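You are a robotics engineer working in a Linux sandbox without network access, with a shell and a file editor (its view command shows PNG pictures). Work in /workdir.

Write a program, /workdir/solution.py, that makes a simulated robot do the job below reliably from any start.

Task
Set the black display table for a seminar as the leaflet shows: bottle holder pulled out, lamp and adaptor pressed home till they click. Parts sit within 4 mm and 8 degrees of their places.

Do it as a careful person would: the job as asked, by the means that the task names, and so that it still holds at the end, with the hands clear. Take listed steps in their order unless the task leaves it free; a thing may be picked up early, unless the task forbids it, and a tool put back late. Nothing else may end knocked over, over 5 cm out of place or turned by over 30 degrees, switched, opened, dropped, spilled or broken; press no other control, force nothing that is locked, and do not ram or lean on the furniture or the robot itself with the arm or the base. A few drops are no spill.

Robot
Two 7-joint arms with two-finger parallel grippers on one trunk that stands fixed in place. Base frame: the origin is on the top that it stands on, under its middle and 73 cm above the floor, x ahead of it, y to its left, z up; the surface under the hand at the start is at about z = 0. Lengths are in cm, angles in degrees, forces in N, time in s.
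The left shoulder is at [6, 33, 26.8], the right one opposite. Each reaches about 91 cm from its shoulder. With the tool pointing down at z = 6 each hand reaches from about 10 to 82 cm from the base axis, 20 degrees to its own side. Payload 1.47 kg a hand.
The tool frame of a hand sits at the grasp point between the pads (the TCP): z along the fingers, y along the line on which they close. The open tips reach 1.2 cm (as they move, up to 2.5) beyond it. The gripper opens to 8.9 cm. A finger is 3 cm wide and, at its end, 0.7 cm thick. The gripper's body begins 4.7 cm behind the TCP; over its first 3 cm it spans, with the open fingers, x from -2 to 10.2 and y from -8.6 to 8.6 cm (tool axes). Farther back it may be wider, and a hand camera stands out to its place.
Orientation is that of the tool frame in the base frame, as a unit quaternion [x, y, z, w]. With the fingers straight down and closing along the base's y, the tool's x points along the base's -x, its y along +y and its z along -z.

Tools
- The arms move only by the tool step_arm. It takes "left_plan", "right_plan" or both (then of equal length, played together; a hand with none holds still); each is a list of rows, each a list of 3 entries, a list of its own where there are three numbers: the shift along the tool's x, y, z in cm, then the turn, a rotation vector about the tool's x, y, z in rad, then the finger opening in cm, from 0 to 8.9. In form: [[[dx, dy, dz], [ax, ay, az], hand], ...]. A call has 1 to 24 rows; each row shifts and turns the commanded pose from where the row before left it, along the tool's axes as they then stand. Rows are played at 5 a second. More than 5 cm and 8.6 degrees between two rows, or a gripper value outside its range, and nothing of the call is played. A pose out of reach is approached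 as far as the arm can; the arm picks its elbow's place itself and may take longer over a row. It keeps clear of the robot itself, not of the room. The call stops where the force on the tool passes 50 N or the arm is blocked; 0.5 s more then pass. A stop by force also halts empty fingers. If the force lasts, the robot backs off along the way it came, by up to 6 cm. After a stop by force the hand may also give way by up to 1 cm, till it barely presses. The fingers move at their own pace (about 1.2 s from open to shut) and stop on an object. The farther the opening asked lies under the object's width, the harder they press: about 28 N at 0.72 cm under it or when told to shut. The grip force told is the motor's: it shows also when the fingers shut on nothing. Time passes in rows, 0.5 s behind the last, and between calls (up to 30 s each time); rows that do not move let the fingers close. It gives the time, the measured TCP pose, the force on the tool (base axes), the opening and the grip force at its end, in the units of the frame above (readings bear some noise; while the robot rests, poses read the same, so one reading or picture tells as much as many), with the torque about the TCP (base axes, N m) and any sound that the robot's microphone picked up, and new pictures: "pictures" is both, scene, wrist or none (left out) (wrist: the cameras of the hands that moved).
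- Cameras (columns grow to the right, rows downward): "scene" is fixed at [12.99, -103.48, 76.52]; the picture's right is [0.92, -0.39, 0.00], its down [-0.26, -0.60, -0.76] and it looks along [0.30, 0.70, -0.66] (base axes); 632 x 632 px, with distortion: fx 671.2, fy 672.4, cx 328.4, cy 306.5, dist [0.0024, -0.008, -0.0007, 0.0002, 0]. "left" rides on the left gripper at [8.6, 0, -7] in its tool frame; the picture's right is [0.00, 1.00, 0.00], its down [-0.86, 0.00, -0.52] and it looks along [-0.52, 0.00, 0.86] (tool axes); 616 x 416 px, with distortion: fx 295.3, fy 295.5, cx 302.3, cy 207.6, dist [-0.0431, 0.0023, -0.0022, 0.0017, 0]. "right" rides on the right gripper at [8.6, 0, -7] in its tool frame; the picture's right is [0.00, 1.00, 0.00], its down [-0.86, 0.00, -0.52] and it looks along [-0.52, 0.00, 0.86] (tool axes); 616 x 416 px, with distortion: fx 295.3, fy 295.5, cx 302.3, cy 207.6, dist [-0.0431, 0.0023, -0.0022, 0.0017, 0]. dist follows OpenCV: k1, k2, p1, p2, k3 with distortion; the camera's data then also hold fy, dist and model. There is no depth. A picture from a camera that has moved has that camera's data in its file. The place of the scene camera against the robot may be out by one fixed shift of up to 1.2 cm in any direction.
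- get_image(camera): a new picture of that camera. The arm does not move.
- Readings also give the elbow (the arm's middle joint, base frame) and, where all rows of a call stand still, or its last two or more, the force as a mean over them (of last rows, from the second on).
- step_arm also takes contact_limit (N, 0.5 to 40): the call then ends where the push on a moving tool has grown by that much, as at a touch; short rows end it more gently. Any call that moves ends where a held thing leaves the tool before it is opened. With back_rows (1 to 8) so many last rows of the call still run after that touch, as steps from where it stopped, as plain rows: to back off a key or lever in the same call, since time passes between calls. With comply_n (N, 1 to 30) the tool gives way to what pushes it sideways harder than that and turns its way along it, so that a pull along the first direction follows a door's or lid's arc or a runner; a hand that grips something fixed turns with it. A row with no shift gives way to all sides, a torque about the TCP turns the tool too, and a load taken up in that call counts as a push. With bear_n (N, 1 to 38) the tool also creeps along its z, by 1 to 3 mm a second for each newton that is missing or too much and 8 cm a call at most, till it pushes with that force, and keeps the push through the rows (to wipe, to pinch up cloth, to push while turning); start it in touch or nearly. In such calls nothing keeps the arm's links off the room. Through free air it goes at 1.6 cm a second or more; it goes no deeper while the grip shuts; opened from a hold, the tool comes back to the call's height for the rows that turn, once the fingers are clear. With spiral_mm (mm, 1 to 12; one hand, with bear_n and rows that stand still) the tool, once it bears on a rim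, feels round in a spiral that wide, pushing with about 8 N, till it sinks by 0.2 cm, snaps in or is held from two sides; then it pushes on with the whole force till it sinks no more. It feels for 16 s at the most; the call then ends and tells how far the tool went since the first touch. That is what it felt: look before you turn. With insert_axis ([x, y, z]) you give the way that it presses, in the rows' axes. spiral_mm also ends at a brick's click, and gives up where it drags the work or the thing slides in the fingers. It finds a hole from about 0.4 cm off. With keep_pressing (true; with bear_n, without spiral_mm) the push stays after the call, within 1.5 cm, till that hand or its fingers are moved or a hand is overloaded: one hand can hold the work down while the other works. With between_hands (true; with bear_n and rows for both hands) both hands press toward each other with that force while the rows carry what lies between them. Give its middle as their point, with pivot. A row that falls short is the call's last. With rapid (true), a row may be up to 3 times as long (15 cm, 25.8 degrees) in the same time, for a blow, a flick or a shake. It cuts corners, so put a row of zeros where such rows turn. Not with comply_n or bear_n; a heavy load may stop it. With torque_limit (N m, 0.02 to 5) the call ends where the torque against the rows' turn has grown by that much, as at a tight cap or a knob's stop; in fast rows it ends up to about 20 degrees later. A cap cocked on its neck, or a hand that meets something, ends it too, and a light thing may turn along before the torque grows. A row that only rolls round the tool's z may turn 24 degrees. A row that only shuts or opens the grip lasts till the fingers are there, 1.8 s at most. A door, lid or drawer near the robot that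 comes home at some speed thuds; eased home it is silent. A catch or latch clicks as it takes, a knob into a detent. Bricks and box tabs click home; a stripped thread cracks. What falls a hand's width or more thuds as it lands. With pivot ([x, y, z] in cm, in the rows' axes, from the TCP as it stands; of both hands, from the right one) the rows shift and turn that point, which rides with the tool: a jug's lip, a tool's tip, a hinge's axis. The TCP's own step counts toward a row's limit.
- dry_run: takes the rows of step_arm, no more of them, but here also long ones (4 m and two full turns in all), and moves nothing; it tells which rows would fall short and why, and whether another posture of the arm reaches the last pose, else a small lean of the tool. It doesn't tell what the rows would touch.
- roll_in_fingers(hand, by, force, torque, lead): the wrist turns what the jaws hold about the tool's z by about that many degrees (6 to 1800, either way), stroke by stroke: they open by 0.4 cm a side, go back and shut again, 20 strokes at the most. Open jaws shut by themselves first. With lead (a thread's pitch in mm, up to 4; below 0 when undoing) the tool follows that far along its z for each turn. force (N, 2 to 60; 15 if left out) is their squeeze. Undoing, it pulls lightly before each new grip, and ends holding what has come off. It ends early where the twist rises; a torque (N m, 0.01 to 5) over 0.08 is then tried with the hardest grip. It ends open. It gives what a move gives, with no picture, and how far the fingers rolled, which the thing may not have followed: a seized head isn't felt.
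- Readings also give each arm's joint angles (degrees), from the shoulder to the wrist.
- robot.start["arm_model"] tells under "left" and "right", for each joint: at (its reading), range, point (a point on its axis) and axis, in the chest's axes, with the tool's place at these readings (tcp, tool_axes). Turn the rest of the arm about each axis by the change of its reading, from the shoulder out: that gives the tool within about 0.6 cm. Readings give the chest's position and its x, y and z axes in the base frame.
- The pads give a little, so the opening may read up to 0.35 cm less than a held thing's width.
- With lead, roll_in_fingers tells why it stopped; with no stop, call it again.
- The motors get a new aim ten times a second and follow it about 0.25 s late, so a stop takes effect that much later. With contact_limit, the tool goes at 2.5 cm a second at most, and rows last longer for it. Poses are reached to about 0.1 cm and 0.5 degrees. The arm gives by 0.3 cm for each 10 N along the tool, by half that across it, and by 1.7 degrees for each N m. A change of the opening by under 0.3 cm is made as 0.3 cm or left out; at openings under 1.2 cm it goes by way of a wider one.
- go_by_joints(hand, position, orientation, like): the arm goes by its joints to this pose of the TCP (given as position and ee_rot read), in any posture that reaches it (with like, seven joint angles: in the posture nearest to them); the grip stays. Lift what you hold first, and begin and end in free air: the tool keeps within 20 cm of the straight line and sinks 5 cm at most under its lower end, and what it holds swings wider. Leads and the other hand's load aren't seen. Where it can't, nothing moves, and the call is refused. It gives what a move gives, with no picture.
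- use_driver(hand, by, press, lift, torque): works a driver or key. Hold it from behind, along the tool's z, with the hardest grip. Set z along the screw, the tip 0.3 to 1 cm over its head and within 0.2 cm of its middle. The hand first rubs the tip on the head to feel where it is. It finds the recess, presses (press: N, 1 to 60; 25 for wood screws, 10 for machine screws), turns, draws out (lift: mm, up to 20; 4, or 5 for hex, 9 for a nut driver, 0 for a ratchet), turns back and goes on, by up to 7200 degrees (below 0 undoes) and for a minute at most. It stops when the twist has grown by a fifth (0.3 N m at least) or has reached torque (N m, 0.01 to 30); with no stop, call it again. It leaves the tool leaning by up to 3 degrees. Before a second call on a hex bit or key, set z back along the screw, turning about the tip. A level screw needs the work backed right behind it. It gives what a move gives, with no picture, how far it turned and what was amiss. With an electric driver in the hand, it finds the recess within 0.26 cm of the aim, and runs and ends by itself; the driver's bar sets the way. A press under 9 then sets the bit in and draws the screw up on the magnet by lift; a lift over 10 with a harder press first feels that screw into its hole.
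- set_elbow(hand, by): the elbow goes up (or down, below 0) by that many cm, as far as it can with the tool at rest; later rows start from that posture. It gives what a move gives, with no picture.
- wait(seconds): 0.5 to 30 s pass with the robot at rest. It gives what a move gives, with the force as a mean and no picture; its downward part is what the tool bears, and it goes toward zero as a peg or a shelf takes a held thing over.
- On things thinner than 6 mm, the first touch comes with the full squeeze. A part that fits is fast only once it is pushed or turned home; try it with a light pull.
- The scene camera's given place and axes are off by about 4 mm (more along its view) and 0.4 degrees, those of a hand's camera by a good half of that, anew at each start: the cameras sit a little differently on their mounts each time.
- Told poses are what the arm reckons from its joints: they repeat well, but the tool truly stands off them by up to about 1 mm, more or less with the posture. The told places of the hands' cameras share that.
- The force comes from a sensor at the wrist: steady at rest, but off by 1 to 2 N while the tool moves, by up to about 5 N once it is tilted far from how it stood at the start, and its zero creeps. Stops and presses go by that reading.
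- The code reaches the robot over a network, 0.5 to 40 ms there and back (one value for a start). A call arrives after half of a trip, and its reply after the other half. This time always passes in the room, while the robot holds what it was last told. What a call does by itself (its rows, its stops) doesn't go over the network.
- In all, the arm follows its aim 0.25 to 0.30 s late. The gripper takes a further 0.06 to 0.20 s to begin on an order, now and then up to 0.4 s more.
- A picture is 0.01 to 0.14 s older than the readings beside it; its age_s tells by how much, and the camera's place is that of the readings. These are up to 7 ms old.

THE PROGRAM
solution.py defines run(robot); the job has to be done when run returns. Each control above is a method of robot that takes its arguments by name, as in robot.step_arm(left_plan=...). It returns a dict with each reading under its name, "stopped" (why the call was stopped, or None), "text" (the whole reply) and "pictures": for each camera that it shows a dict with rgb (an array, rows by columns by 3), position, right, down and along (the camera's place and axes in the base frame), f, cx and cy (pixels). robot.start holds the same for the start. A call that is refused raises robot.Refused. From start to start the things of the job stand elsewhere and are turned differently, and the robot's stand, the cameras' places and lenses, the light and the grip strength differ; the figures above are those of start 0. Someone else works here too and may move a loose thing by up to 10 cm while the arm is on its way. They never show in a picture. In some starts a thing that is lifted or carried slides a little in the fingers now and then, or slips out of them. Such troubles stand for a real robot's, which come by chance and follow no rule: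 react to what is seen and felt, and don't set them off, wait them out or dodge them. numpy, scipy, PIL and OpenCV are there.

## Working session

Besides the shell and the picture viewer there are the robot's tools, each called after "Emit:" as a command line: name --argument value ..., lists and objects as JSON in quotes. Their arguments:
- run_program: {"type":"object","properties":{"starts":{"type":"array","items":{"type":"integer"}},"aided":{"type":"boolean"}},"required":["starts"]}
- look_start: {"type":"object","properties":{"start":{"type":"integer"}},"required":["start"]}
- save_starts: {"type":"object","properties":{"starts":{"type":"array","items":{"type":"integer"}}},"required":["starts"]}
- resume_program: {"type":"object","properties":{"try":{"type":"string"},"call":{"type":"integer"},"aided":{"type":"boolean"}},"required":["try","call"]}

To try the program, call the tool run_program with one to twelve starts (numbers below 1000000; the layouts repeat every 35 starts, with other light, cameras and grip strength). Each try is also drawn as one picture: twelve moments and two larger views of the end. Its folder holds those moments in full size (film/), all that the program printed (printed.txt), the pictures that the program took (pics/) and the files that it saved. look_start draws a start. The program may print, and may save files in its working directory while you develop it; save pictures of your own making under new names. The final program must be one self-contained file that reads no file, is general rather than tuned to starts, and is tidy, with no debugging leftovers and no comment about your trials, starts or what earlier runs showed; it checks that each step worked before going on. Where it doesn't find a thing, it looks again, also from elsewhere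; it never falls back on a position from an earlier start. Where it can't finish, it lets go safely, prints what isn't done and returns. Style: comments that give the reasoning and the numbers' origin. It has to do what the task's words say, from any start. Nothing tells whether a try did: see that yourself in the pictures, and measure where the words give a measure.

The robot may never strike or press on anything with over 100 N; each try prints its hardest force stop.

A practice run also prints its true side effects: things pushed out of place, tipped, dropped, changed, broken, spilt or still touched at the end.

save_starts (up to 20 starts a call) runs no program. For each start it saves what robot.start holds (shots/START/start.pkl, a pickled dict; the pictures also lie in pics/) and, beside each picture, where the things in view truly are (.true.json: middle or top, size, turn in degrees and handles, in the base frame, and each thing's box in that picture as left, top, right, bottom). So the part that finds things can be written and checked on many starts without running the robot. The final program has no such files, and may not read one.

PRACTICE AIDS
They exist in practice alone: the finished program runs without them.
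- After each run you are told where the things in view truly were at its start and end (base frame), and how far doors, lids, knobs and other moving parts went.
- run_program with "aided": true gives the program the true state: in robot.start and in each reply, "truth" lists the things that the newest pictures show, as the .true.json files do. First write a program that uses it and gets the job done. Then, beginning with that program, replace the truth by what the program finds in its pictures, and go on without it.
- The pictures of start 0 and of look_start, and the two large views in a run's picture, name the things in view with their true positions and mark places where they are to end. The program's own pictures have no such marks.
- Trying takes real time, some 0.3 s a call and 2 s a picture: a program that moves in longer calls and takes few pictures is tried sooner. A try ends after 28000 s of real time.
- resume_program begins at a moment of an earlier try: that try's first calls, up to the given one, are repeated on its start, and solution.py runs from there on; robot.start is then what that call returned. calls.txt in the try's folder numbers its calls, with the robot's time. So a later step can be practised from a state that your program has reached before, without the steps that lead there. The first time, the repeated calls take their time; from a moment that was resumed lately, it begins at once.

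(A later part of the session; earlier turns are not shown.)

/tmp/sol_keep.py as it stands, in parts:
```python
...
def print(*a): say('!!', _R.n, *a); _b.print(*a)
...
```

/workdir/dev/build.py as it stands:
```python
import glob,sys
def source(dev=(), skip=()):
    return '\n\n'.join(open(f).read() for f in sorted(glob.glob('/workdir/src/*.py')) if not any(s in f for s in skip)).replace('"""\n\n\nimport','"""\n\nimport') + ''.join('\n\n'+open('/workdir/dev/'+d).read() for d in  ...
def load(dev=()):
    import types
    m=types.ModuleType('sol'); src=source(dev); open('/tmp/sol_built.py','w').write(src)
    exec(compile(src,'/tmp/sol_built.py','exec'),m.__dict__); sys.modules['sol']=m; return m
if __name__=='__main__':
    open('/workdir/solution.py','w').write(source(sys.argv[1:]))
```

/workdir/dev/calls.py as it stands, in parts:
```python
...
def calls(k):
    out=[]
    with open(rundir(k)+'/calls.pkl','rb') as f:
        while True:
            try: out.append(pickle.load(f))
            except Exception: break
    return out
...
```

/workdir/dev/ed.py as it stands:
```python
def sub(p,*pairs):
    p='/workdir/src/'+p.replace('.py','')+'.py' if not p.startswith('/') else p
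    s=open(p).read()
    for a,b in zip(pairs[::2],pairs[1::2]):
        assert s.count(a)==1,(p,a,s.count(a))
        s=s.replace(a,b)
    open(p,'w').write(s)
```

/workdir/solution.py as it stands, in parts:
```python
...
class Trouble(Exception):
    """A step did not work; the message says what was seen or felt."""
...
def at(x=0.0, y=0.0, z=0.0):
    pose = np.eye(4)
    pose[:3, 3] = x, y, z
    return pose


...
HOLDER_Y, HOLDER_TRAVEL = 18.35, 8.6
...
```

```bash
cd /workdir && awk '{d=$2-p; p=$2; printf "%s:%s(%.1f) ", $1, substr($4,1,3), d}' runs/039_start613/calls.txt | tr ' ' '\n' | sed -n 365,455p | tr '\n' ' '; echo; python3 - <<'E'
import glob,json
fs=sorted(glob.glob('/workdir/runs/039_start613/pics/*.json'))[3:]
cs=[l.split()[0] for l in open('/workdir/runs/039_start613/calls.txt') if 'get_image' in l]
for f,c in list(zip(fs,cs))[-28:-12]: j=json.load(open(f)); print(c,f[-14:],j['position'],j['along'])
E
```

```text
365:get(0.0) 366:ste(2.8) 367:go_(2.7) 368:go_(1.8) 369:go_(1.0) 370:wai(1.0) 371:get(0.1) 372:ste(2.3) 373:wai(1.0) 374:get(0.1) 375:ste(1.1) 376:ste(1.4) 377:wai(1.0) 378:get(0.0) 379:ste(1.8) 380:ste(0.7) 381:ste(0.8) 382:ste(0.8) 383:ste(0.7) 384:ste(0.8) 385:ste(0.7) 386:ste(0.8) 387:ste(0.7) 388:ste(0.8) 389:ste(0.7) 390:ste(0.8) 391:ste(0.7) 392:ste(0.8) 393:ste(0.7) 394:ste(1.0) 395:ste(2.0) 396:wai(1.0) 397:get(0.0) 398:go_(2.4) 399:go_(1.4) 400:go_(2.3) 401:go_(1.4) 402:ste(1.1) 403:go_(3.6) 404:go_(2.4) 405:go_(1.7) 406:go_(2.3) 407:go_(1.6) 408:go_(2.3) 409:go_(1.4) 410:go_(1.3) 411:wai(1.0) 412:get(0.0) 413:ste(2.0) 414:ste(2.2) 415:ste(1.3) 416:ste(5.6) 417:ste(0.8) 418:ste(2.0) 419:ste(2.1) 420:wai(1.0) 421:get(0.0) 422:go_(1.9) 423:go_(1.3) 424:ste(1.2) 425:wai(1.0) 426:get(0.0) 427:ste(2.0) 428:wai(1.0) 429:get(0.1) 430:ste(0.8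) 431:ste(1.9) 432:ste(1.6) 433:wai(1.0) 434:get(0.0) 435:ste(3.0) 436:go_(2.2) 437:wai(1.0) 438:get(0.0) 439:ste(2.2) 440:wai(1.0) 441:get(0.1) 442:ste(1.1) 443:ste(2.7) 444:wai(1.0) 445:get(0.1) 446:ste(4.7) 447:ste(1.2) 448:ste(1.9) 449:wai(1.0) 450:get(0.1) 451:go_(1.7) 452:go_(2.4) 453:go_(2.4) 454:go_(1.5) 455:go_(1.6) 
371 413_right.json [39.56, -35.56, 35.34] [-0.0007, -0.4954, -0.8687]
374 416_right.json [39.54, -35.66, 32.33] [0.0029, -0.4892, -0.8722]
378 420_right.json [39.64, -35.67, 31.17] [-0.0003, -0.492, -0.8706]
397 439_right.json [39.5, -35.69, 38.99] [0.0082, -0.4971, -0.8677]
412 /455_left.json [36.27, -3.64, 23.75] [-0.5156, -0.0002, -0.8568]
421 /465_left.json [27.82, -3.81, 23.73] [-0.5173, 0.0015, -0.8558]
426 /470_left.json [17.88, 6.2, 33.3] [-0.4721, -0.1993, -0.8587]
429 /473_left.json [17.75, 6.34, 26.81] [-0.4727, -0.212, -0.8553]
434 /478_left.json [17.65, 6.79, 24.27] [-0.4593, -0.2372, -0.8561]
438 /482_left.json [34.52, -3.64, 34.44] [-0.5166, -0.0057, -0.8562]
441 /485_left.json [34.34, -3.76, 31.76] [-0.5124, 0.0048, -0.8588]
445 /490_left.json [34.29, -3.69, 29.05] [-0.5071, -0.001, -0.8618]
450 /495_left.json [34.39, -3.75, 34.6] [-0.5077, 0.004, -0.8615]
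463 508_right.json [40.77, -55.99, 30.18] [-0.5123, 0.0678, -0.8561]
466 511_right.json [40.77, -55.94, 25.36] [-0.5106, 0.0582, -0.8579]
471 517_right.json [40.83, -55.81, 21.23] [-0.513, 0.0574, -0.8565]
```

```bash
cd /workdir/dev && python3 - <<'E'
from ed import sub
sub('80_job','''            raise Trouble("the bottle holder is not all the way out")
''','''            raise Trouble("the bottle holder is not all the way out")
        # It was drawn against its stop, whose place is known better than the camera sees it.
        holder.pose = table.pose @ at(-HOLDER_TRAVEL, HOLDER_Y)
''')
E
cd .. && python3 dev/build.py && cp solution.py final_v4.py && diff final_v3.py final_v4.py
```

```text
2289a2290,2291
>         # It was drawn against its stop, whose place is known better than the camera sees it.
>         holder.pose = table.pose @ at(-HOLDER_TRAVEL, HOLDER_Y)
```

Emit:
run_program --starts '[624,625,626,627,628,629,630,631,632,633,634,648]' --aided false

```text
start 624: the program ran to its end; ended at 693 s after 469 calls; force stops 0; side effects: none; picture: runs/040_start624/film.png
truly, at the start (base frame, cm): small bottle middle [8.3, 15.1, 8.3], turned -103.0 degrees; display tablet middle [37.2, -28.5, 8.1], turned 2.0 degrees; phone middle [37.4, -33.2, 8.2], turned 2.0 degrees; board marker middle [26.4, 38.4, 7.1], turned -87.0 degrees; board marker middle [26.7, 32.4, 7.1], turned -87.0 degrees; pen block middle [11.1, -6.0, 2.2], turned 116.0 degrees; lamp post middle [35.9, 32.7, 9.7], turned -87.0 degrees; lamp head middle [4.0, -15.8, 1.0], turned -168.0 degrees; mains adaptor middle [16.2, 9.9, 3.0], turned -90.0 degrees; leaflet middle [52.0, 1.0, 20.0], turned -86.0 degrees; marker board middle [31.3, 35.4, 1.8], turned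 -87.0 degrees; display table bottle holder middle [30.5, 21.4, 5.0], slid to 0.0 (shut 0.0, open 8.6); model star base middle [39.2, 61.9, 2.2], turned -90.0 degrees; model table middle [22.2, 53.4, 2.7], turned -90.0 degrees; adaptor rest middle [18.9, -2.6, 1.3], turned -90.0 degrees
truly, at the end (base frame, cm): small bottle middle [20.4, 21.4, 9.5], turned -131.0 degrees; display tablet middle [23.9, 1.5, 11.2], turned 90.0 degrees; phone middle [24.1, -15.4, 11.5], turned 90.0 degrees; board marker middle [34.6, 11.6, 11.4], turned 1.0 degrees; board marker middle [34.6, 8.3, 11.4], turned 36.0 degrees; pen block middle [34.6, 9.9, 6.9], turned -90.0 degrees; lamp post middle [34.6, -19.3, 12.7], turned -90.0 degrees; lamp head middle [34.6, -13.7, 21.1], turned -90.0 degrees; mains adaptor middle [35.1, -7.0, 8.3], turned -90.0 degrees
truly, parts that move: display table bottle holder slides from 0 (shut) to 86 (open) mm: 0 at the start, 0 to 86 on the way, 86 at the end

start 625: the program ran to its end; ended at 718 s after 483 calls; force stops 0; side effects: none; picture: runs/040_start625/film.png
truly, at the start (base frame, cm): small bottle middle [15.1, -2.1, 8.3], turned 43.0 degrees; display tablet middle [40.2, -34.9, 8.1], turned -2.0 degrees; phone middle [40.0, -39.6, 8.2], turned -2.0 degrees; board marker middle [39.1, 34.8, 7.1], turned -53.0 degrees; board marker middle [42.7, 29.9, 7.1], turned -53.0 degrees; pen block middle [20.4, 28.9, 2.2], turned 87.0 degrees; lamp post middle [50.2, 35.3, 9.7], turned -53.0 degrees; mains adaptor middle [25.6, 13.3, 3.0], turned 74.0 degrees; leaflet middle [58.2, -1.4, 20.0], turned -90.0 degrees; display table bottle holder middle [35.5, 16.4, 5.0], slid to 0.0 (shut 0.0, open 8.6);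 adaptor rest middle [23.9, -7.6, 1.3], turned -90.0 degrees; device block middle [40.1, -37.3, 1.5], turned -92.0 degrees; marker board middle [44.8, 35.0, 1.8], turned -53.0 degrees; model table middle [27.2, 48.4, 2.7], turned -90.0 degrees
truly, at the end (base frame, cm): small bottle middle [25.7, 16.4, 9.5], turned 161.0 degrees; display tablet middle [28.9, -3.4, 11.3], turned 90.0 degrees; phone middle [29.1, -20.3, 11.5], turned 90.0 degrees; board marker middle [39.6, 6.6, 11.4], turned 161.0 degrees; board marker middle [39.7, 3.3, 11.4], turned 39.0 degrees; pen block middle [39.6, 4.9, 6.9], turned 90.0 degrees; lamp post middle [39.6, -24.3, 12.7], turned 0.0 degrees; lamp head middle [39.6, -18.7, 21.1], turned -90.0 degrees; mains adaptor middle [40.1, -12.2, 8.3], turned 90.0 degrees
truly, parts that move: display table bottle holder slides from 0 (shut) to 86 (open) mm: 0 at the start, 0 to 86 on the way, 86 at the end

start 626: the program ran to its end; ended at 806 s after 537 calls; force stops 0; side effects: none; picture: runs/040_start626/film.png
truly, at the start (base frame, cm): display tablet middle [32.3, -35.2, 8.1], turned -5.0 degrees; phone middle [31.8, -39.9, 8.2], turned -5.0 degrees; board marker middle [39.8, 35.0, 7.1], turned -83.0 degrees; board marker middle [40.5, 29.0, 7.1], turned -83.0 degrees; pen block middle [25.3, 21.7, 2.2], turned -96.0 degrees; lamp post middle [49.6, 29.9, 9.7], turned -83.0 degrees; lamp head middle [21.7, -16.1, 1.0], turned 22.0 degrees; mains adaptor middle [25.6, 12.5, 3.0], turned -59.0 degrees; leaflet middle [57.1, 0.5, 20.0], turned -91.0 degrees; display table bottle holder middle [35.5, 16.4, 5.0], slid to 0.0 (shut 0.0, open 8.6); marker board middle [44.8, 32.4, 1.8], turned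 -83.0 degrees; adaptor rest middle [23.9, -7.6, 1.3], turned -90.0 degrees; model table middle [27.1, 48.5, 2.7], turned -90.0 degrees; model star base middle [44.1, 56.9, 2.2], turned -90.0 degrees; model table rest middle [27.4, 53.2, 1.4], turned -90.0 degrees; device block middle [32.1, -37.7, 1.5], turned -95.0 degrees
truly, at the end (base frame, cm): small bottle middle [25.4, 16.3, 9.5], turned 109.0 degrees; display tablet middle [28.9, -3.4, 11.2], turned 90.0 degrees; phone middle [29.1, -20.4, 11.5], turned 90.0 degrees; board marker middle [39.6, 6.5, 11.4], turned -50.0 degrees; board marker middle [39.6, 3.2, 11.4], turned 6.0 degrees; pen block middle [39.6, 4.9, 6.9], turned -90.0 degrees; lamp post middle [39.6, -24.3, 12.7], turned 0.0 degrees; lamp head middle [39.7, -18.7, 20.9], turned -90.0 degrees; mains adaptor middle [40.1, -12.0, 8.3], turned 90.0 degrees
truly, parts that move: display table bottle holder slides from 0 (shut) to 86 (open) mm: 0 at the start, 0 to 86 on the way, 86 at the end

start 627: the program ran to its end; ended at 697 s after 457 calls; force stops 0; side effects: none; picture: runs/040_start627/film.png
truly, at the start (base frame, cm): display tablet middle [32.0, -62.6, 8.1], turned 9.0 degrees; phone middle [32.8, -67.3, 8.2], turned 9.0 degrees; board marker middle [43.6, 5.6, 7.1], turned -105.0 degrees; board marker middle [42.0, -0.1, 7.1], turned -105.0 degrees; pen block middle [25.3, -51.2, 2.2], turned 78.0 degrees; lamp post middle [50.9, -2.8, 9.7], turned -105.0 degrees; lamp head middle [11.0, -52.3, 1.0], turned 122.0 degrees; mains adaptor middle [24.7, -24.5, 1.5], turned -148.0 degrees; display table bottle holder middle [35.5, -13.6, 5.0], slid to 0.0 (shut 0.0, open 8.6); grey castor wheel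 middle [18.3, -81.8, 0.9], turned -90.0 degrees; grey castor wheel middle [18.3, -90.2, 0.9], turned -90.0 degrees; marker board middle [47.3, 1.3, 1.8], turned -105.0 degrees; model table middle [27.2, 18.5, 2.7], turned -90.0 degrees; castor stem middle [18.3, -97.5, 2.8], turned -90.0 degrees; device block middle [32.4, -65.0, 1.5], turned -81.0 degrees; castor body middle [32.5, -87.2, 2.8], turned -90.0 degrees
truly, at the end (base frame, cm): small bottle middle [25.5, -13.6, 9.5], turned 10.0 degrees; display tablet middle [28.9, -33.6, 11.2], turned 90.0 degrees; phone middle [29.1, -50.5, 11.5], turned 90.0 degrees; board marker middle [39.7, -23.3, 11.4], turned 164.0 degrees; board marker middle [39.6, -26.7, 11.4], turned -16.0 degrees; pen block middle [39.7, -25.0, 6.9], turned -90.0 degrees; lamp post middle [39.6, -54.3, 12.7], turned -90.0 degrees; lamp head middle [39.6, -48.7, 21.1], turned -90.0 degrees; mains adaptor middle [40.1, -42.1, 8.3], turned 90.0 degrees
truly, parts that move: display table bottle holder slides from 0 (shut) to 86 (open) mm: 0 at the start, 0 to 86 on the way, 86 at the end

start 628: the program ran to its end; ended at 848 s after 567 calls; force stops 0; side effects: none; picture: runs/040_start628/film.png
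truly, at the start (base frame, cm): small bottle middle [9.2, -17.6, 8.3], turned -78.0 degrees; display tablet middle [33.3, -64.6, 8.1], turned 0.0 degrees; phone middle [33.3, -69.3, 8.2], turned 0.0 degrees; board marker middle [38.2, 3.1, 7.1], turned -86.0 degrees; board marker middle [38.7, -2.9, 7.1], turned -86.0 degrees; pen block middle [19.9, -23.8, 2.2], turned -115.0 degrees; lamp post middle [47.9, -2.4, 9.7], turned -86.0 degrees; lamp head middle [17.6, -56.1, 1.0], turned 73.0 degrees; mains adaptor middle [21.5, -5.2, 3.0], turned 60.0 degrees; display table bottle holder middle [30.5, -13.6, 5.0], slid to 0.0 (shut 0.0, open 8.6); leaflet middle [52.4, -33.7, 20.0], turned -88.0 degrees; marker board middle [43.2, 0.2, 1.8], turned -86.0 degrees; grey castor wheel middle [13.3, -81.8, 0.9], turned -90.0 degrees; grey castor wheel middle [13.3, -90.2, 0.9], turned -90.0 degrees; castor stem middle [13.3, -97.5, 2.8], turned -90.0 degrees; castor body middle [27.4, -87.3, 2.8], turned -90.0 degrees
truly, at the end (base frame, cm): small bottle middle [20.6, -13.5, 9.5], turned -77.0 degrees; display tablet middle [23.9, -33.3, 11.3], turned 90.0 degrees; phone middle [24.1, -50.4, 11.5], turned 90.0 degrees; board marker middle [34.7, -23.4, 11.4], turned 7.0 degrees; board marker middle [34.6, -26.8, 11.4], turned 7.0 degrees; pen block middle [34.6, -25.1, 6.9], turned 90.0 degrees; lamp head middle [34.6, -48.7, 20.8], turned -90.0 degrees; mains adaptor middle [35.1, -42.2, 8.3], turned 90.0 degrees
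truly, parts that move: display table bottle holder slides from 0 (shut) to 86 (open) mm: 0 at the start, 0 to 86 on the way, 86 at the end
Trouble: the pen block slipped out of the fingers
Trouble: the tablet slipped out of the fingers

start 629: the program ran to its end; ended at 805 s after 538 calls; force stops 0; side effects: none; picture: runs/040_start629/film.png
truly, at the start (base frame, cm): small bottle middle [11.9, -2.0, 8.3], turned 76.0 degrees; display tablet middle [31.7, -55.9, 8.1], turned 2.0 degrees; phone middle [31.9, -60.6, 8.2], turned 2.0 degrees; board marker middle [45.9, 16.8, 7.1], turned -112.0 degrees; board marker middle [43.6, 11.2, 7.1], turned -112.0 degrees; pen block middle [21.7, -2.3, 2.2], turned -35.0 degrees; lamp post middle [52.0, 7.5, 9.7], turned -112.0 degrees; lamp head middle [14.5, -44.4, 1.0], turned -102.0 degrees; mains adaptor middle [23.5, -15.7, 3.0], turned 89.0 degrees; grey castor wheel middle [18.3, -71.8, 0.9], turned -90.0 degrees; grey castor wheel middle [18.3, -80.2, 0.9], turned -90.0 degrees; display table bottle holder middle [35.5, -3.6, 5.0], slid to 0.0 (shut 0.0, open 8.6); castor stem middle [18.3, -87.5, 2.8], turned -90.0 degrees; brake disc middle [16.7, -91.8, 2.3], turned -90.0 degrees; castor body middle [32.5, -77.2, 2.8], turned -90.0 degrees; marker board middle [49.0, 12.0, 1.8], turned -112.0 degrees
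truly, at the end (base frame, cm): small bottle middle [25.5, -3.7, 9.5], turned 54.0 degrees; display tablet middle [28.9, -23.5, 11.2], turned 90.0 degrees; phone middle [29.1, -40.4, 11.5], turned 90.0 degrees; board marker middle [39.5, -13.4, 11.4], turned 90.0 degrees; board marker middle [39.6, -16.7, 11.4], turned -23.0 degrees; pen block middle [39.6, -15.1, 6.9], turned -90.0 degrees; lamp post middle [39.6, -44.3, 12.7], turned 0.0 degrees; lamp head middle [39.6, -38.7, 21.1], turned -90.0 degrees; mains adaptor middle [40.1, -32.2, 8.3], turned 90.0 degrees
truly, parts that move: display table bottle holder slides from 0 (shut) to 86 (open) mm: 0 at the start, 0 to 86 on the way, 86 at the end
Trouble: the right arm did not arrive: stopped (right hand): the held thing left the tool; the commanded pose is now the measured one

start 630: the program ran to its end; ended at 684 s after 468 calls; force stops 0; side effects: none; picture: runs/040_start630/film.png
truly, at the start (base frame, cm): small bottle middle [16.3, 2.5, 8.3], turned -171.0 degrees; display tablet middle [33.5, -64.8, 8.1], turned -9.0 degrees; phone middle [32.7, -69.5, 8.2], turned -9.0 degrees; board marker middle [42.6, 11.6, 7.1], turned -121.0 degrees; board marker middle [39.5, 6.4, 7.1], turned -121.0 degrees; pen block middle [19.1, -29.5, 2.2], turned 16.0 degrees; lamp post middle [47.3, 1.5, 9.7], turned -121.0 degrees; lamp head middle [22.0, -52.3, 1.0], turned -131.0 degrees; mains adaptor middle [22.2, -9.9, 3.0], turned 152.0 degrees; display table bottle holder middle [35.5, -13.6, 5.0], slid to 0.0 (shut 0.0, open 8.6); marker board middle [45.0, 6.4, 1.8], turned -121.0 degrees; grey castor wheel middle [18.3, -81.8, 0.9], turned -90.0 degrees; leaflet middle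 [55.1, -34.3, 20.0], turned -82.0 degrees; grey castor wheel middle [18.3, -90.2, 0.9], turned -90.0 degrees; model table middle [27.2, 18.4, 2.7], turned -90.0 degrees; model star base middle [44.2, 26.9, 2.2], turned -90.0 degrees
truly, at the end (base frame, cm): small bottle middle [25.5, -13.8, 9.5], turned 166.0 degrees; display tablet middle [28.9, -33.5, 11.2], turned 90.0 degrees; phone middle [29.1, -50.5, 11.5], turned 90.0 degrees; board marker middle [39.6, -23.4, 11.4], turned 150.0 degrees; board marker middle [39.7, -26.8, 11.4], turned -29.0 degrees; pen block middle [39.6, -25.1, 6.9], turned 90.0 degrees; lamp post middle [39.6, -54.3, 12.7], turned 0.0 degrees; lamp head middle [39.6, -48.7, 21.1], turned -90.0 degrees; mains adaptor middle [40.1, -42.2, 8.3], turned 90.0 degrees
truly, parts that move: display table bottle holder slides from 0 (shut) to 86 (open) mm: 0 at the start, 0 to 86 on the way, 86 at the end

start 631: the program ran to its end; ended at 865 s after 574 calls; force stops 0; side effects: none; picture: runs/040_start631/film.png
truly, at the start (base frame, cm): small bottle middle [19.5, -12.0, 8.3], turned 79.0 degrees; display tablet middle [40.5, -55.2, 8.1], turned -7.0 degrees; phone middle [39.9, -59.9, 8.2], turned -7.0 degrees; board marker middle [47.5, 18.1, 7.1], turned -127.0 degrees; board marker middle [44.0, 13.3, 7.1], turned -127.0 degrees; pen block middle [19.0, -20.3, 2.2], turned -170.0 degrees; lamp post middle [51.2, 7.6, 9.7], turned -127.0 degrees; lamp head middle [22.0, -42.4, 1.0], turned -150.0 degrees; display table bottle holder middle [35.5, -3.6, 5.0], slid to 0.0 (shut 0.0, open 8.6); grey castor wheel middle [18.3, -71.8, 0.9], turned -90.0 degrees; grey castor wheel middle [18.3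, -80.2, 0.9], turned -90.0 degrees; castor body middle [32.4, -77.3, 2.8], turned -90.0 degrees; marker board middle [49.4, 12.7, 1.8], turned -127.0 degrees; castor stem middle [18.3, -87.5, 2.8], turned -90.0 degrees; body rest middle [33.0, -77.2, 1.5], turned -90.0 degrees; leaflet middle [58.0, -25.9, 20.0], turned -90.0 degrees
truly, at the end (base frame, cm): small bottle middle [25.5, -3.6, 9.5], turned 54.0 degrees; display tablet middle [28.9, -23.7, 11.2], turned 90.0 degrees; phone middle [29.1, -40.7, 11.5], turned 90.0 degrees; board marker middle [39.7, -13.5, 11.4], turned 114.0 degrees; board marker middle [39.6, -16.8, 11.4], turned -45.0 degrees; pen block middle [39.6, -15.1, 6.9], turned 90.0 degrees; lamp post middle [39.6, -44.3, 12.7], turned 90.0 degrees; lamp head middle [39.6, -38.7, 21.0], turned -90.0 degrees; mains adaptor middle [40.1, -32.2, 8.3], turned 90.0 degrees
truly, parts that move: display table bottle holder slides from 0 (shut) to 86 (open) mm: 0 at the start, 0 to 86 on the way, 86 at the end
Trouble: the bottle slipped out of the fingers

start 632: the program ran to its end; ended at 824 s after 540 calls; force stops 0; side effects: none; picture: runs/040_start632/film.png
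truly, at the start (base frame, cm): small bottle middle [22.7, 24.9, 8.3], turned 89.0 degrees; display tablet middle [31.3, -35.5, 8.1], turned 2.0 degrees; phone middle [31.4, -40.2, 8.2], turned 2.0 degrees; board marker middle [32.0, 32.9, 7.1], turned -91.0 degrees; board marker middle [32.0, 26.9, 7.1], turned -91.0 degrees; pen block middle [26.4, 2.7, 2.2], turned 40.0 degrees; lamp post middle [41.2, 26.6, 9.7], turned -91.0 degrees; lamp head middle [21.8, -20.6, 1.0], turned 36.0 degrees; mains adaptor middle [15.1, -10.8, 3.0], turned -81.0 degrees; display table bottle holder middle [35.5, 16.4, 5.0], slid to 0.0 (shut 0.0, open 8.6); marker board middle [36.7, 29.7, 1.8], turned -91.0 degrees; leaflet middle [57.5, -1.8, 20.0], turned -87.0 degrees; adaptor rest middle [23.9, -7.6, 1.3], turned -90.0 degrees; model table middle [27.1, 48.5, 2.7], turned -90.0 degrees; device block middle [31.3, -37.9, 1.5], turned -88.0 degrees; model table rest middle [27.4, 53.2, 1.4], turned -90.0 degrees
truly, at the end (base frame, cm): small bottle middle [25.5, 16.3, 9.5], turned 176.0 degrees; display tablet middle [28.9, -3.8, 11.2], turned 90.0 degrees; phone middle [29.1, -20.6, 11.5], turned 90.0 degrees; board marker middle [39.6, 6.5, 11.4], turned 162.0 degrees; board marker middle [39.6, 3.2, 11.4], turned 15.0 degrees; pen block middle [39.6, 4.9, 6.9], turned -90.0 degrees; lamp post middle [39.6, -24.3, 12.7], turned 0.0 degrees; lamp head middle [39.6, -18.7, 21.1], turned -90.0 degrees; mains adaptor middle [40.1, -12.2, 8.3], turned -90.0 degrees
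truly, parts that move: display table bottle holder slides from 0 (shut) to 86 (open) mm: 0 at the start, 0 to 86 on the way, 86 at the end
Trouble: the left arm did not arrive: stopped (left hand): the held thing left the tool; the commanded pose is now the measured one

start 633: the program ran to its end; ended at 668 s after 469 calls; force stops 0; side effects: none; picture: runs/040_start633/film.png
truly, at the start (base frame, cm): display tablet middle [35.5, -62.9, 8.1], turned 5.0 degrees; phone middle [35.9, -67.6, 8.2], turned 5.0 degrees; board marker middle [33.1, 10.0, 7.1], turned -82.0 degrees; board marker middle [34.0, 4.0, 7.1], turned -82.0 degrees; pen block middle [19.3, -24.8, 2.2], turned 47.0 degrees; lamp post middle [43.2, 5.2, 9.7], turned -82.0 degrees; lamp head middle [9.6, -45.6, 1.0], turned -173.0 degrees; mains adaptor middle [21.2, -55.8, 3.0], turned 10.0 degrees; display table bottle holder middle [30.5, -13.6, 5.0], slid to 0.0 (shut 0.0, open 8.6); leaflet middle [50.3, -29.1, 20.0], turned -86.0 degrees; marker board middle [38.3, 7.5, 1.8], turned -82.0 degrees; grey castor wheel middle [13.3, -81.8, 0.9], turned -90.0 degrees; grey castor wheel middle [13.3, -90.2, 0.9], turned -90.0 degrees; model table middle [22.2, 18.5, 2.7], turned -90.0 degrees; castor stem middle [13.3, -97.5, 2.8], turned -90.0 degrees; castor body middle [27.5, -87.3, 2.8], turned -90.0 degrees
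truly, at the end (base frame, cm): small bottle middle [20.5, -13.5, 9.5], turned -72.0 degrees; display tablet middle [23.9, -33.4, 11.2], turned 90.0 degrees; phone middle [24.1, -50.5, 11.5], turned 90.0 degrees; board marker middle [34.6, -23.4, 11.4], turned -170.0 degrees; board marker middle [34.6, -26.7, 11.4], turned 11.0 degrees; pen block middle [34.6, -25.1, 6.9], turned -90.0 degrees; lamp post middle [34.6, -54.3, 12.7], turned 0.0 degrees; lamp head middle [34.6, -48.7, 21.0], turned -90.0 degrees; mains adaptor middle [35.1, -42.2, 8.3], turned 90.0 degrees
truly, parts that move: display table bottle holder slides from 0 (shut) to 86 (open) mm: 0 at the start, 0 to 86 on the way, 86 at the end

start 634: the program ran to its end; ended at 770 s after 497 calls; force stops 0; side effects: none; picture: runs/040_start634/film.png
truly, at the start (base frame, cm): small bottle middle [17.8, 29.2, 8.3], turned 170.0 degrees; display tablet middle [30.1, -35.2, 8.1], turned -1.0 degrees; phone middle [30.0, -39.9, 8.2], turned -1.0 degrees; board marker middle [31.3, 32.2, 7.1], turned -74.0 degrees; board marker middle [32.9, 26.4, 7.1], turned -74.0 degrees; pen block middle [8.0, -5.2, 2.2], turned -103.0 degrees; lamp post middle [41.9, 28.7, 9.7], turned -74.0 degrees; lamp head middle [15.9, -15.8, 1.0], turned -15.0 degrees; mains adaptor middle [17.4, 14.2, 3.0], turned -65.0 degrees; leaflet middle [56.2, -5.5, 20.0], turned -89.0 degrees; display table bottle holder middle [35.5, 16.4, 5.0], slid to 0.0 (shut 0.0, open 8.6); marker board middle [36.7, 30.4, 1.8], turned -74.0 degrees; model table middle [27.2, 48.4, 2.7], turned -90.0 degrees; adaptor rest middle [23.9, -7.6, 1.3], turned -90.0 degrees; model table rest middle [27.4, 53.1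, 1.4], turned -90.0 degrees; model star base middle [44.2, 56.9, 2.2], turned -90.0 degrees
truly, at the end (base frame, cm): small bottle middle [25.4, 16.4, 9.5], turned 145.0 degrees; display tablet middle [28.9, -3.5, 11.2], turned 90.0 degrees; phone middle [29.1, -20.2, 11.5], turned 90.0 degrees; board marker middle [39.7, 6.5, 11.4], turned -104.0 degrees; board marker middle [39.7, 3.2, 11.4], turned 17.0 degrees; pen block middle [39.6, 4.9, 6.9], turned 90.0 degrees; lamp post middle [39.6, -24.3, 12.7], turned -90.0 degrees; lamp head middle [39.6, -18.7, 21.0], turned -90.0 degrees; mains adaptor middle [40.1, -12.0, 8.3], turned -90.0 degrees
truly, parts that move: display table bottle holder slides from 0 (shut) to 86 (open) mm: 0 at the start, 0 to 86 on the way, 86 at the end

start 648: the program ran to its end; ended at 720 s after 485 calls; force stops 0; side effects: none; picture: runs/040_start648/film.png
truly, at the start (base frame, cm): small bottle middle [9.9, 3.0, 8.3], turned -22.0 degrees; display tablet middle [32.2, -54.8, 8.1], turned -7.0 degrees; phone middle [31.7, -59.5, 8.2], turned -7.0 degrees; board marker middle [39.7, 22.9, 7.1], turned -101.0 degrees; board marker middle [38.6, 17.0, 7.1], turned -101.0 degrees; pen block middle [19.2, -36.1, 2.2], turned 124.0 degrees; lamp post middle [47.6, 15.1, 9.7], turned -101.0 degrees; lamp head middle [18.1, -47.8, 1.0], turned 3.0 degrees; mains adaptor middle [11.9, -8.2, 3.0], turned 71.0 degrees; leaflet middle [55.7, -19.1, 20.0], turned -84.0 degrees; display table bottle holder middle [35.5, -3.6, 5.0], slid to 0.0 (shut 0.0, open 8.6); marker board middle [43.7, 18.9, 1.8], turned -101.0 degrees; adaptor rest middle [23.9, -27.6, 1.3], turned -90.0 degrees; model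 table middle [27.2, 28.5, 2.7], turned -90.0 degrees
truly, at the end (base frame, cm): small bottle middle [25.4, -3.4, 9.5], turned -23.0 degrees; display tablet middle [28.9, -23.6, 11.2], turned 90.0 degrees; phone middle [29.1, -40.5, 11.5], turned 90.0 degrees; board marker middle [39.6, -13.3, 11.4], turned 137.0 degrees; board marker middle [39.6, -16.7, 11.4], turned -10.0 degrees; pen block middle [39.6, -15.0, 6.9], turned 90.0 degrees; lamp post middle [39.6, -44.3, 12.7], turned 90.0 degrees; lamp head middle [39.6, -38.7, 21.0], turned -90.0 degrees; mains adaptor middle [40.1, -32.2, 8.3], turned -90.0 degrees
truly, parts that move: display table bottle holder slides from 0 (shut) to 86 (open) mm: 0 at the start, 0 to 86 on the way, 86 at the end
```

```bash
cd /workdir; cmp solution.py final_v4.py && echo same; wc -l solution.py; ls runs | tail -15; ls runs/040_start628 runs/040_start628/film; tail -40 runs/040_start628/printed.txt
```

```text
same
2383 solution.py
039_start621
039_start622
039_start623
040_start624
040_start625
040_start626
040_start627
040_start628
040_start629
040_start630
040_start631
040_start632
040_start633
040_start634
040_start648
runs/040_start628:
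calls.txt
film
film.png
pics
printed.txt
solution.py

runs/040_start628/film:
00_0s.png
01_26s.png
02_60s.png
03_85s.png
04_154s.png
05_194s.png
06_280s.png
07_349s.png
08_479s.png
09_590s.png
10_767s.png
11_848s.png
Trouble: the pen block slipped out of the fingers
Trouble: the tablet slipped out of the fingers
```

View /workdir/runs/040_start628/film.png

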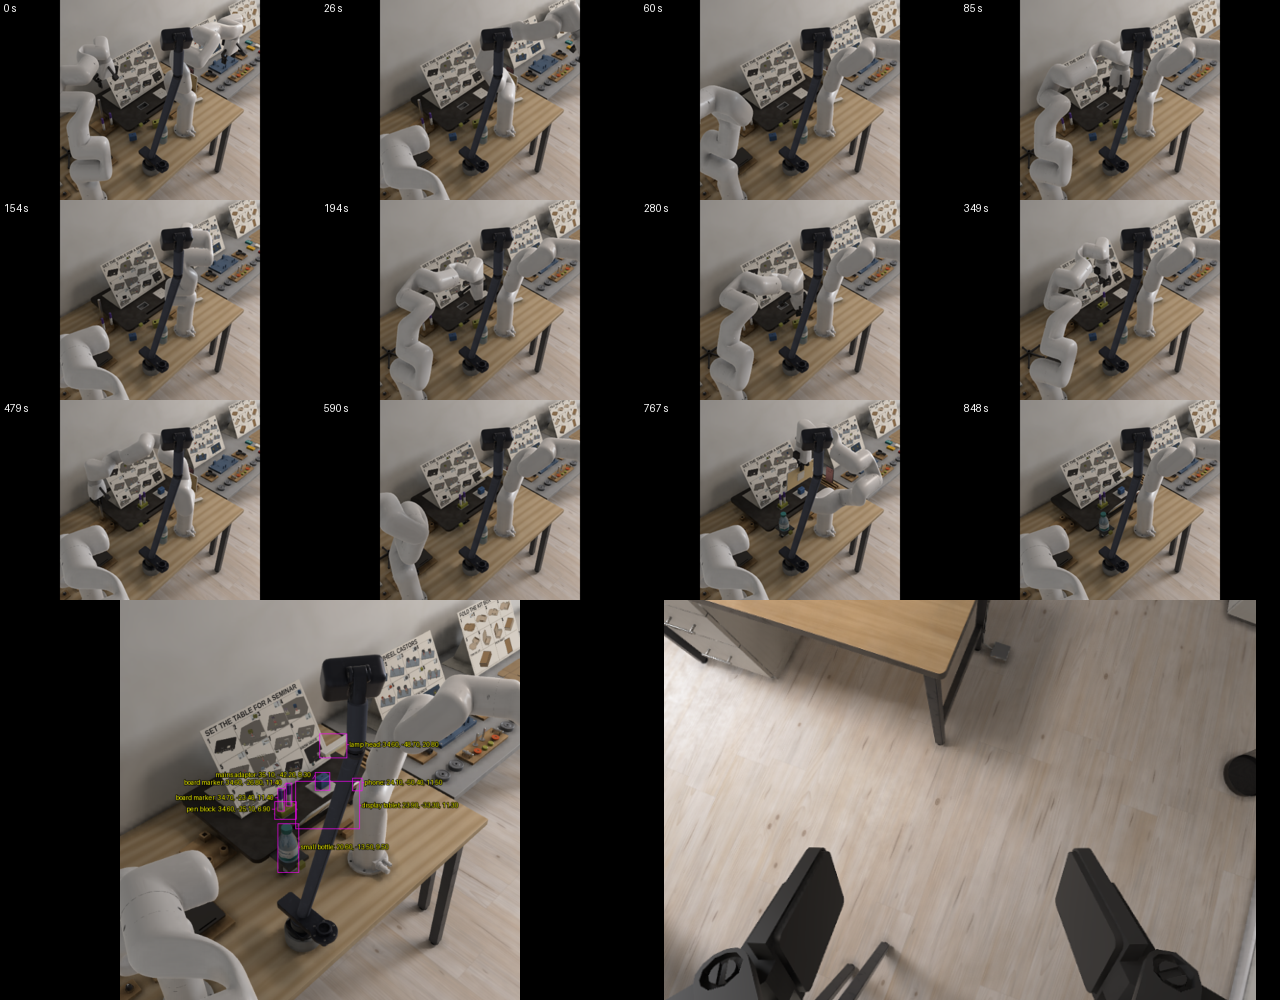

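```bash
cd /workdir; ls runs/040_start628/pics | tail -20; tail -15 runs/040_start628/calls.txt | cut -c1-220; for d in runs/040_*; do echo "$d: $(cat $d/printed.txt | tr '\n' '|')"; done
```

```text
572_right.json
572_right.png
577_right.json
577_right.png
580_right.json
580_right.png
585_right.json
585_right.png
591_right.json
591_right.png
594_right.json
594_right.png
603_right.json
603_right.png
606_right.json
606_right.png
610_right.json
610_right.png
613_right.json
613_right.png
552 825.4 s get_image
553 826.4 s go_by_joints
554 827.4 s wait
555 827.5 s get_image
556 831.2 s go_by_joints
557 834.9 s go_by_joints
558 836.0 s wait
559 836.0 s get_image
560 839.5 s go_by_joints
561 840.5 s wait
562 840.5 s get_image
563 842.4 s go_by_joints
564 843.8 s go_by_joints
565 846.0 s go_by_joints
566 848.2 s go_by_joints
runs/040_start624: 
runs/040_start625: 
runs/040_start626: 
runs/040_start627: 
runs/040_start628: Trouble: the pen block slipped out of the fingers|Trouble: the tablet slipped out of the fingers|
runs/040_start629: Trouble: the right arm did not arrive: stopped (right hand): the held thing left the tool; the commanded pose is now the measured one|
runs/040_start630: 
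runs/040_start631: Trouble: the bottle slipped out of the fingers|
runs/040_start632: Trouble: the left arm did not arrive: stopped (left hand): the held thing left the tool; the commanded pose is now the measured one|
runs/040_start633: 
runs/040_start634: 
runs/040_start648: 
```

```bash
cd /workdir; python3 -c "
from PIL import Image
fs=['603','606','610','613']
ims=[Image.open(f'runs/040_start628/pics/{f}_right.png').convert('RGB') for f in fs]
w,h=ims[0].size
o=Image.new('RGB',(2*w,2*h))
for i,m in enumerate(ims): o.paste(m,((i%2)*w,(i//2)*h))
o.save('/tmp/end628.png')
"
```

```text
(no output)
```

View /tmp/end628.png

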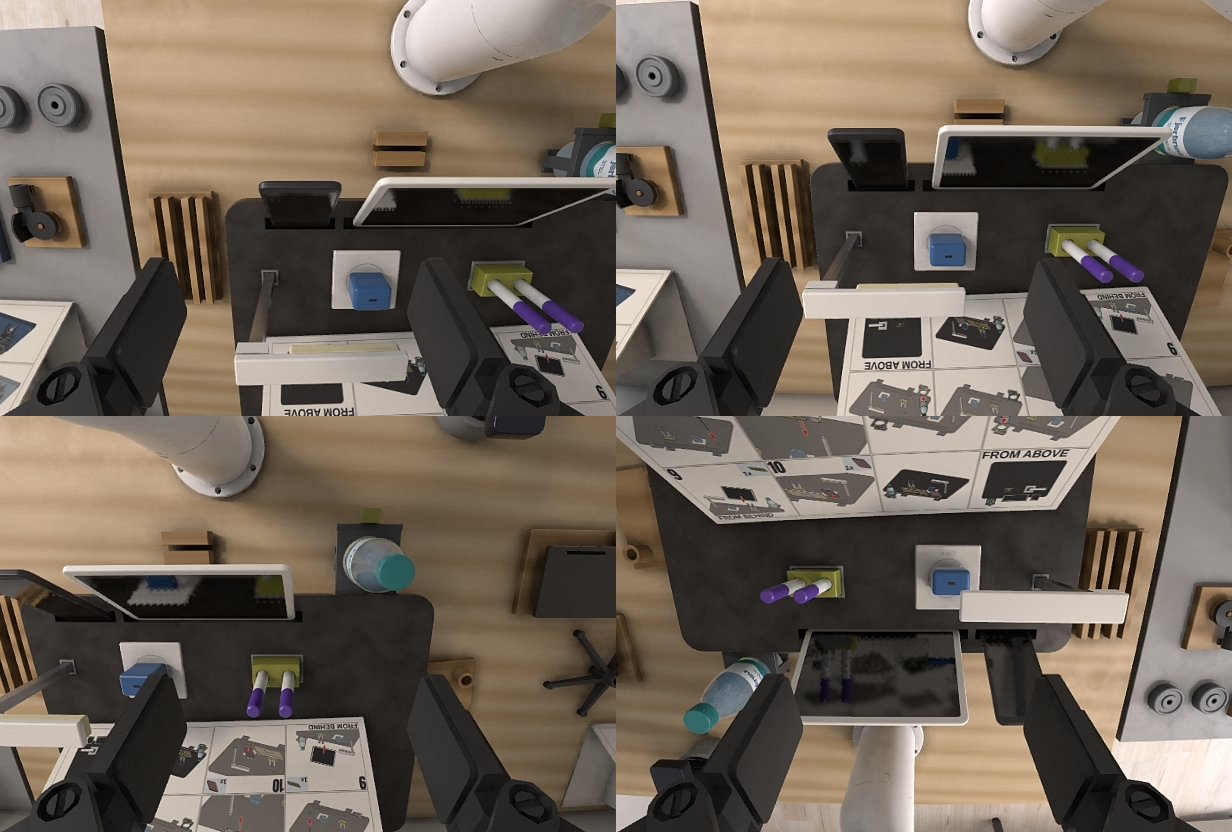

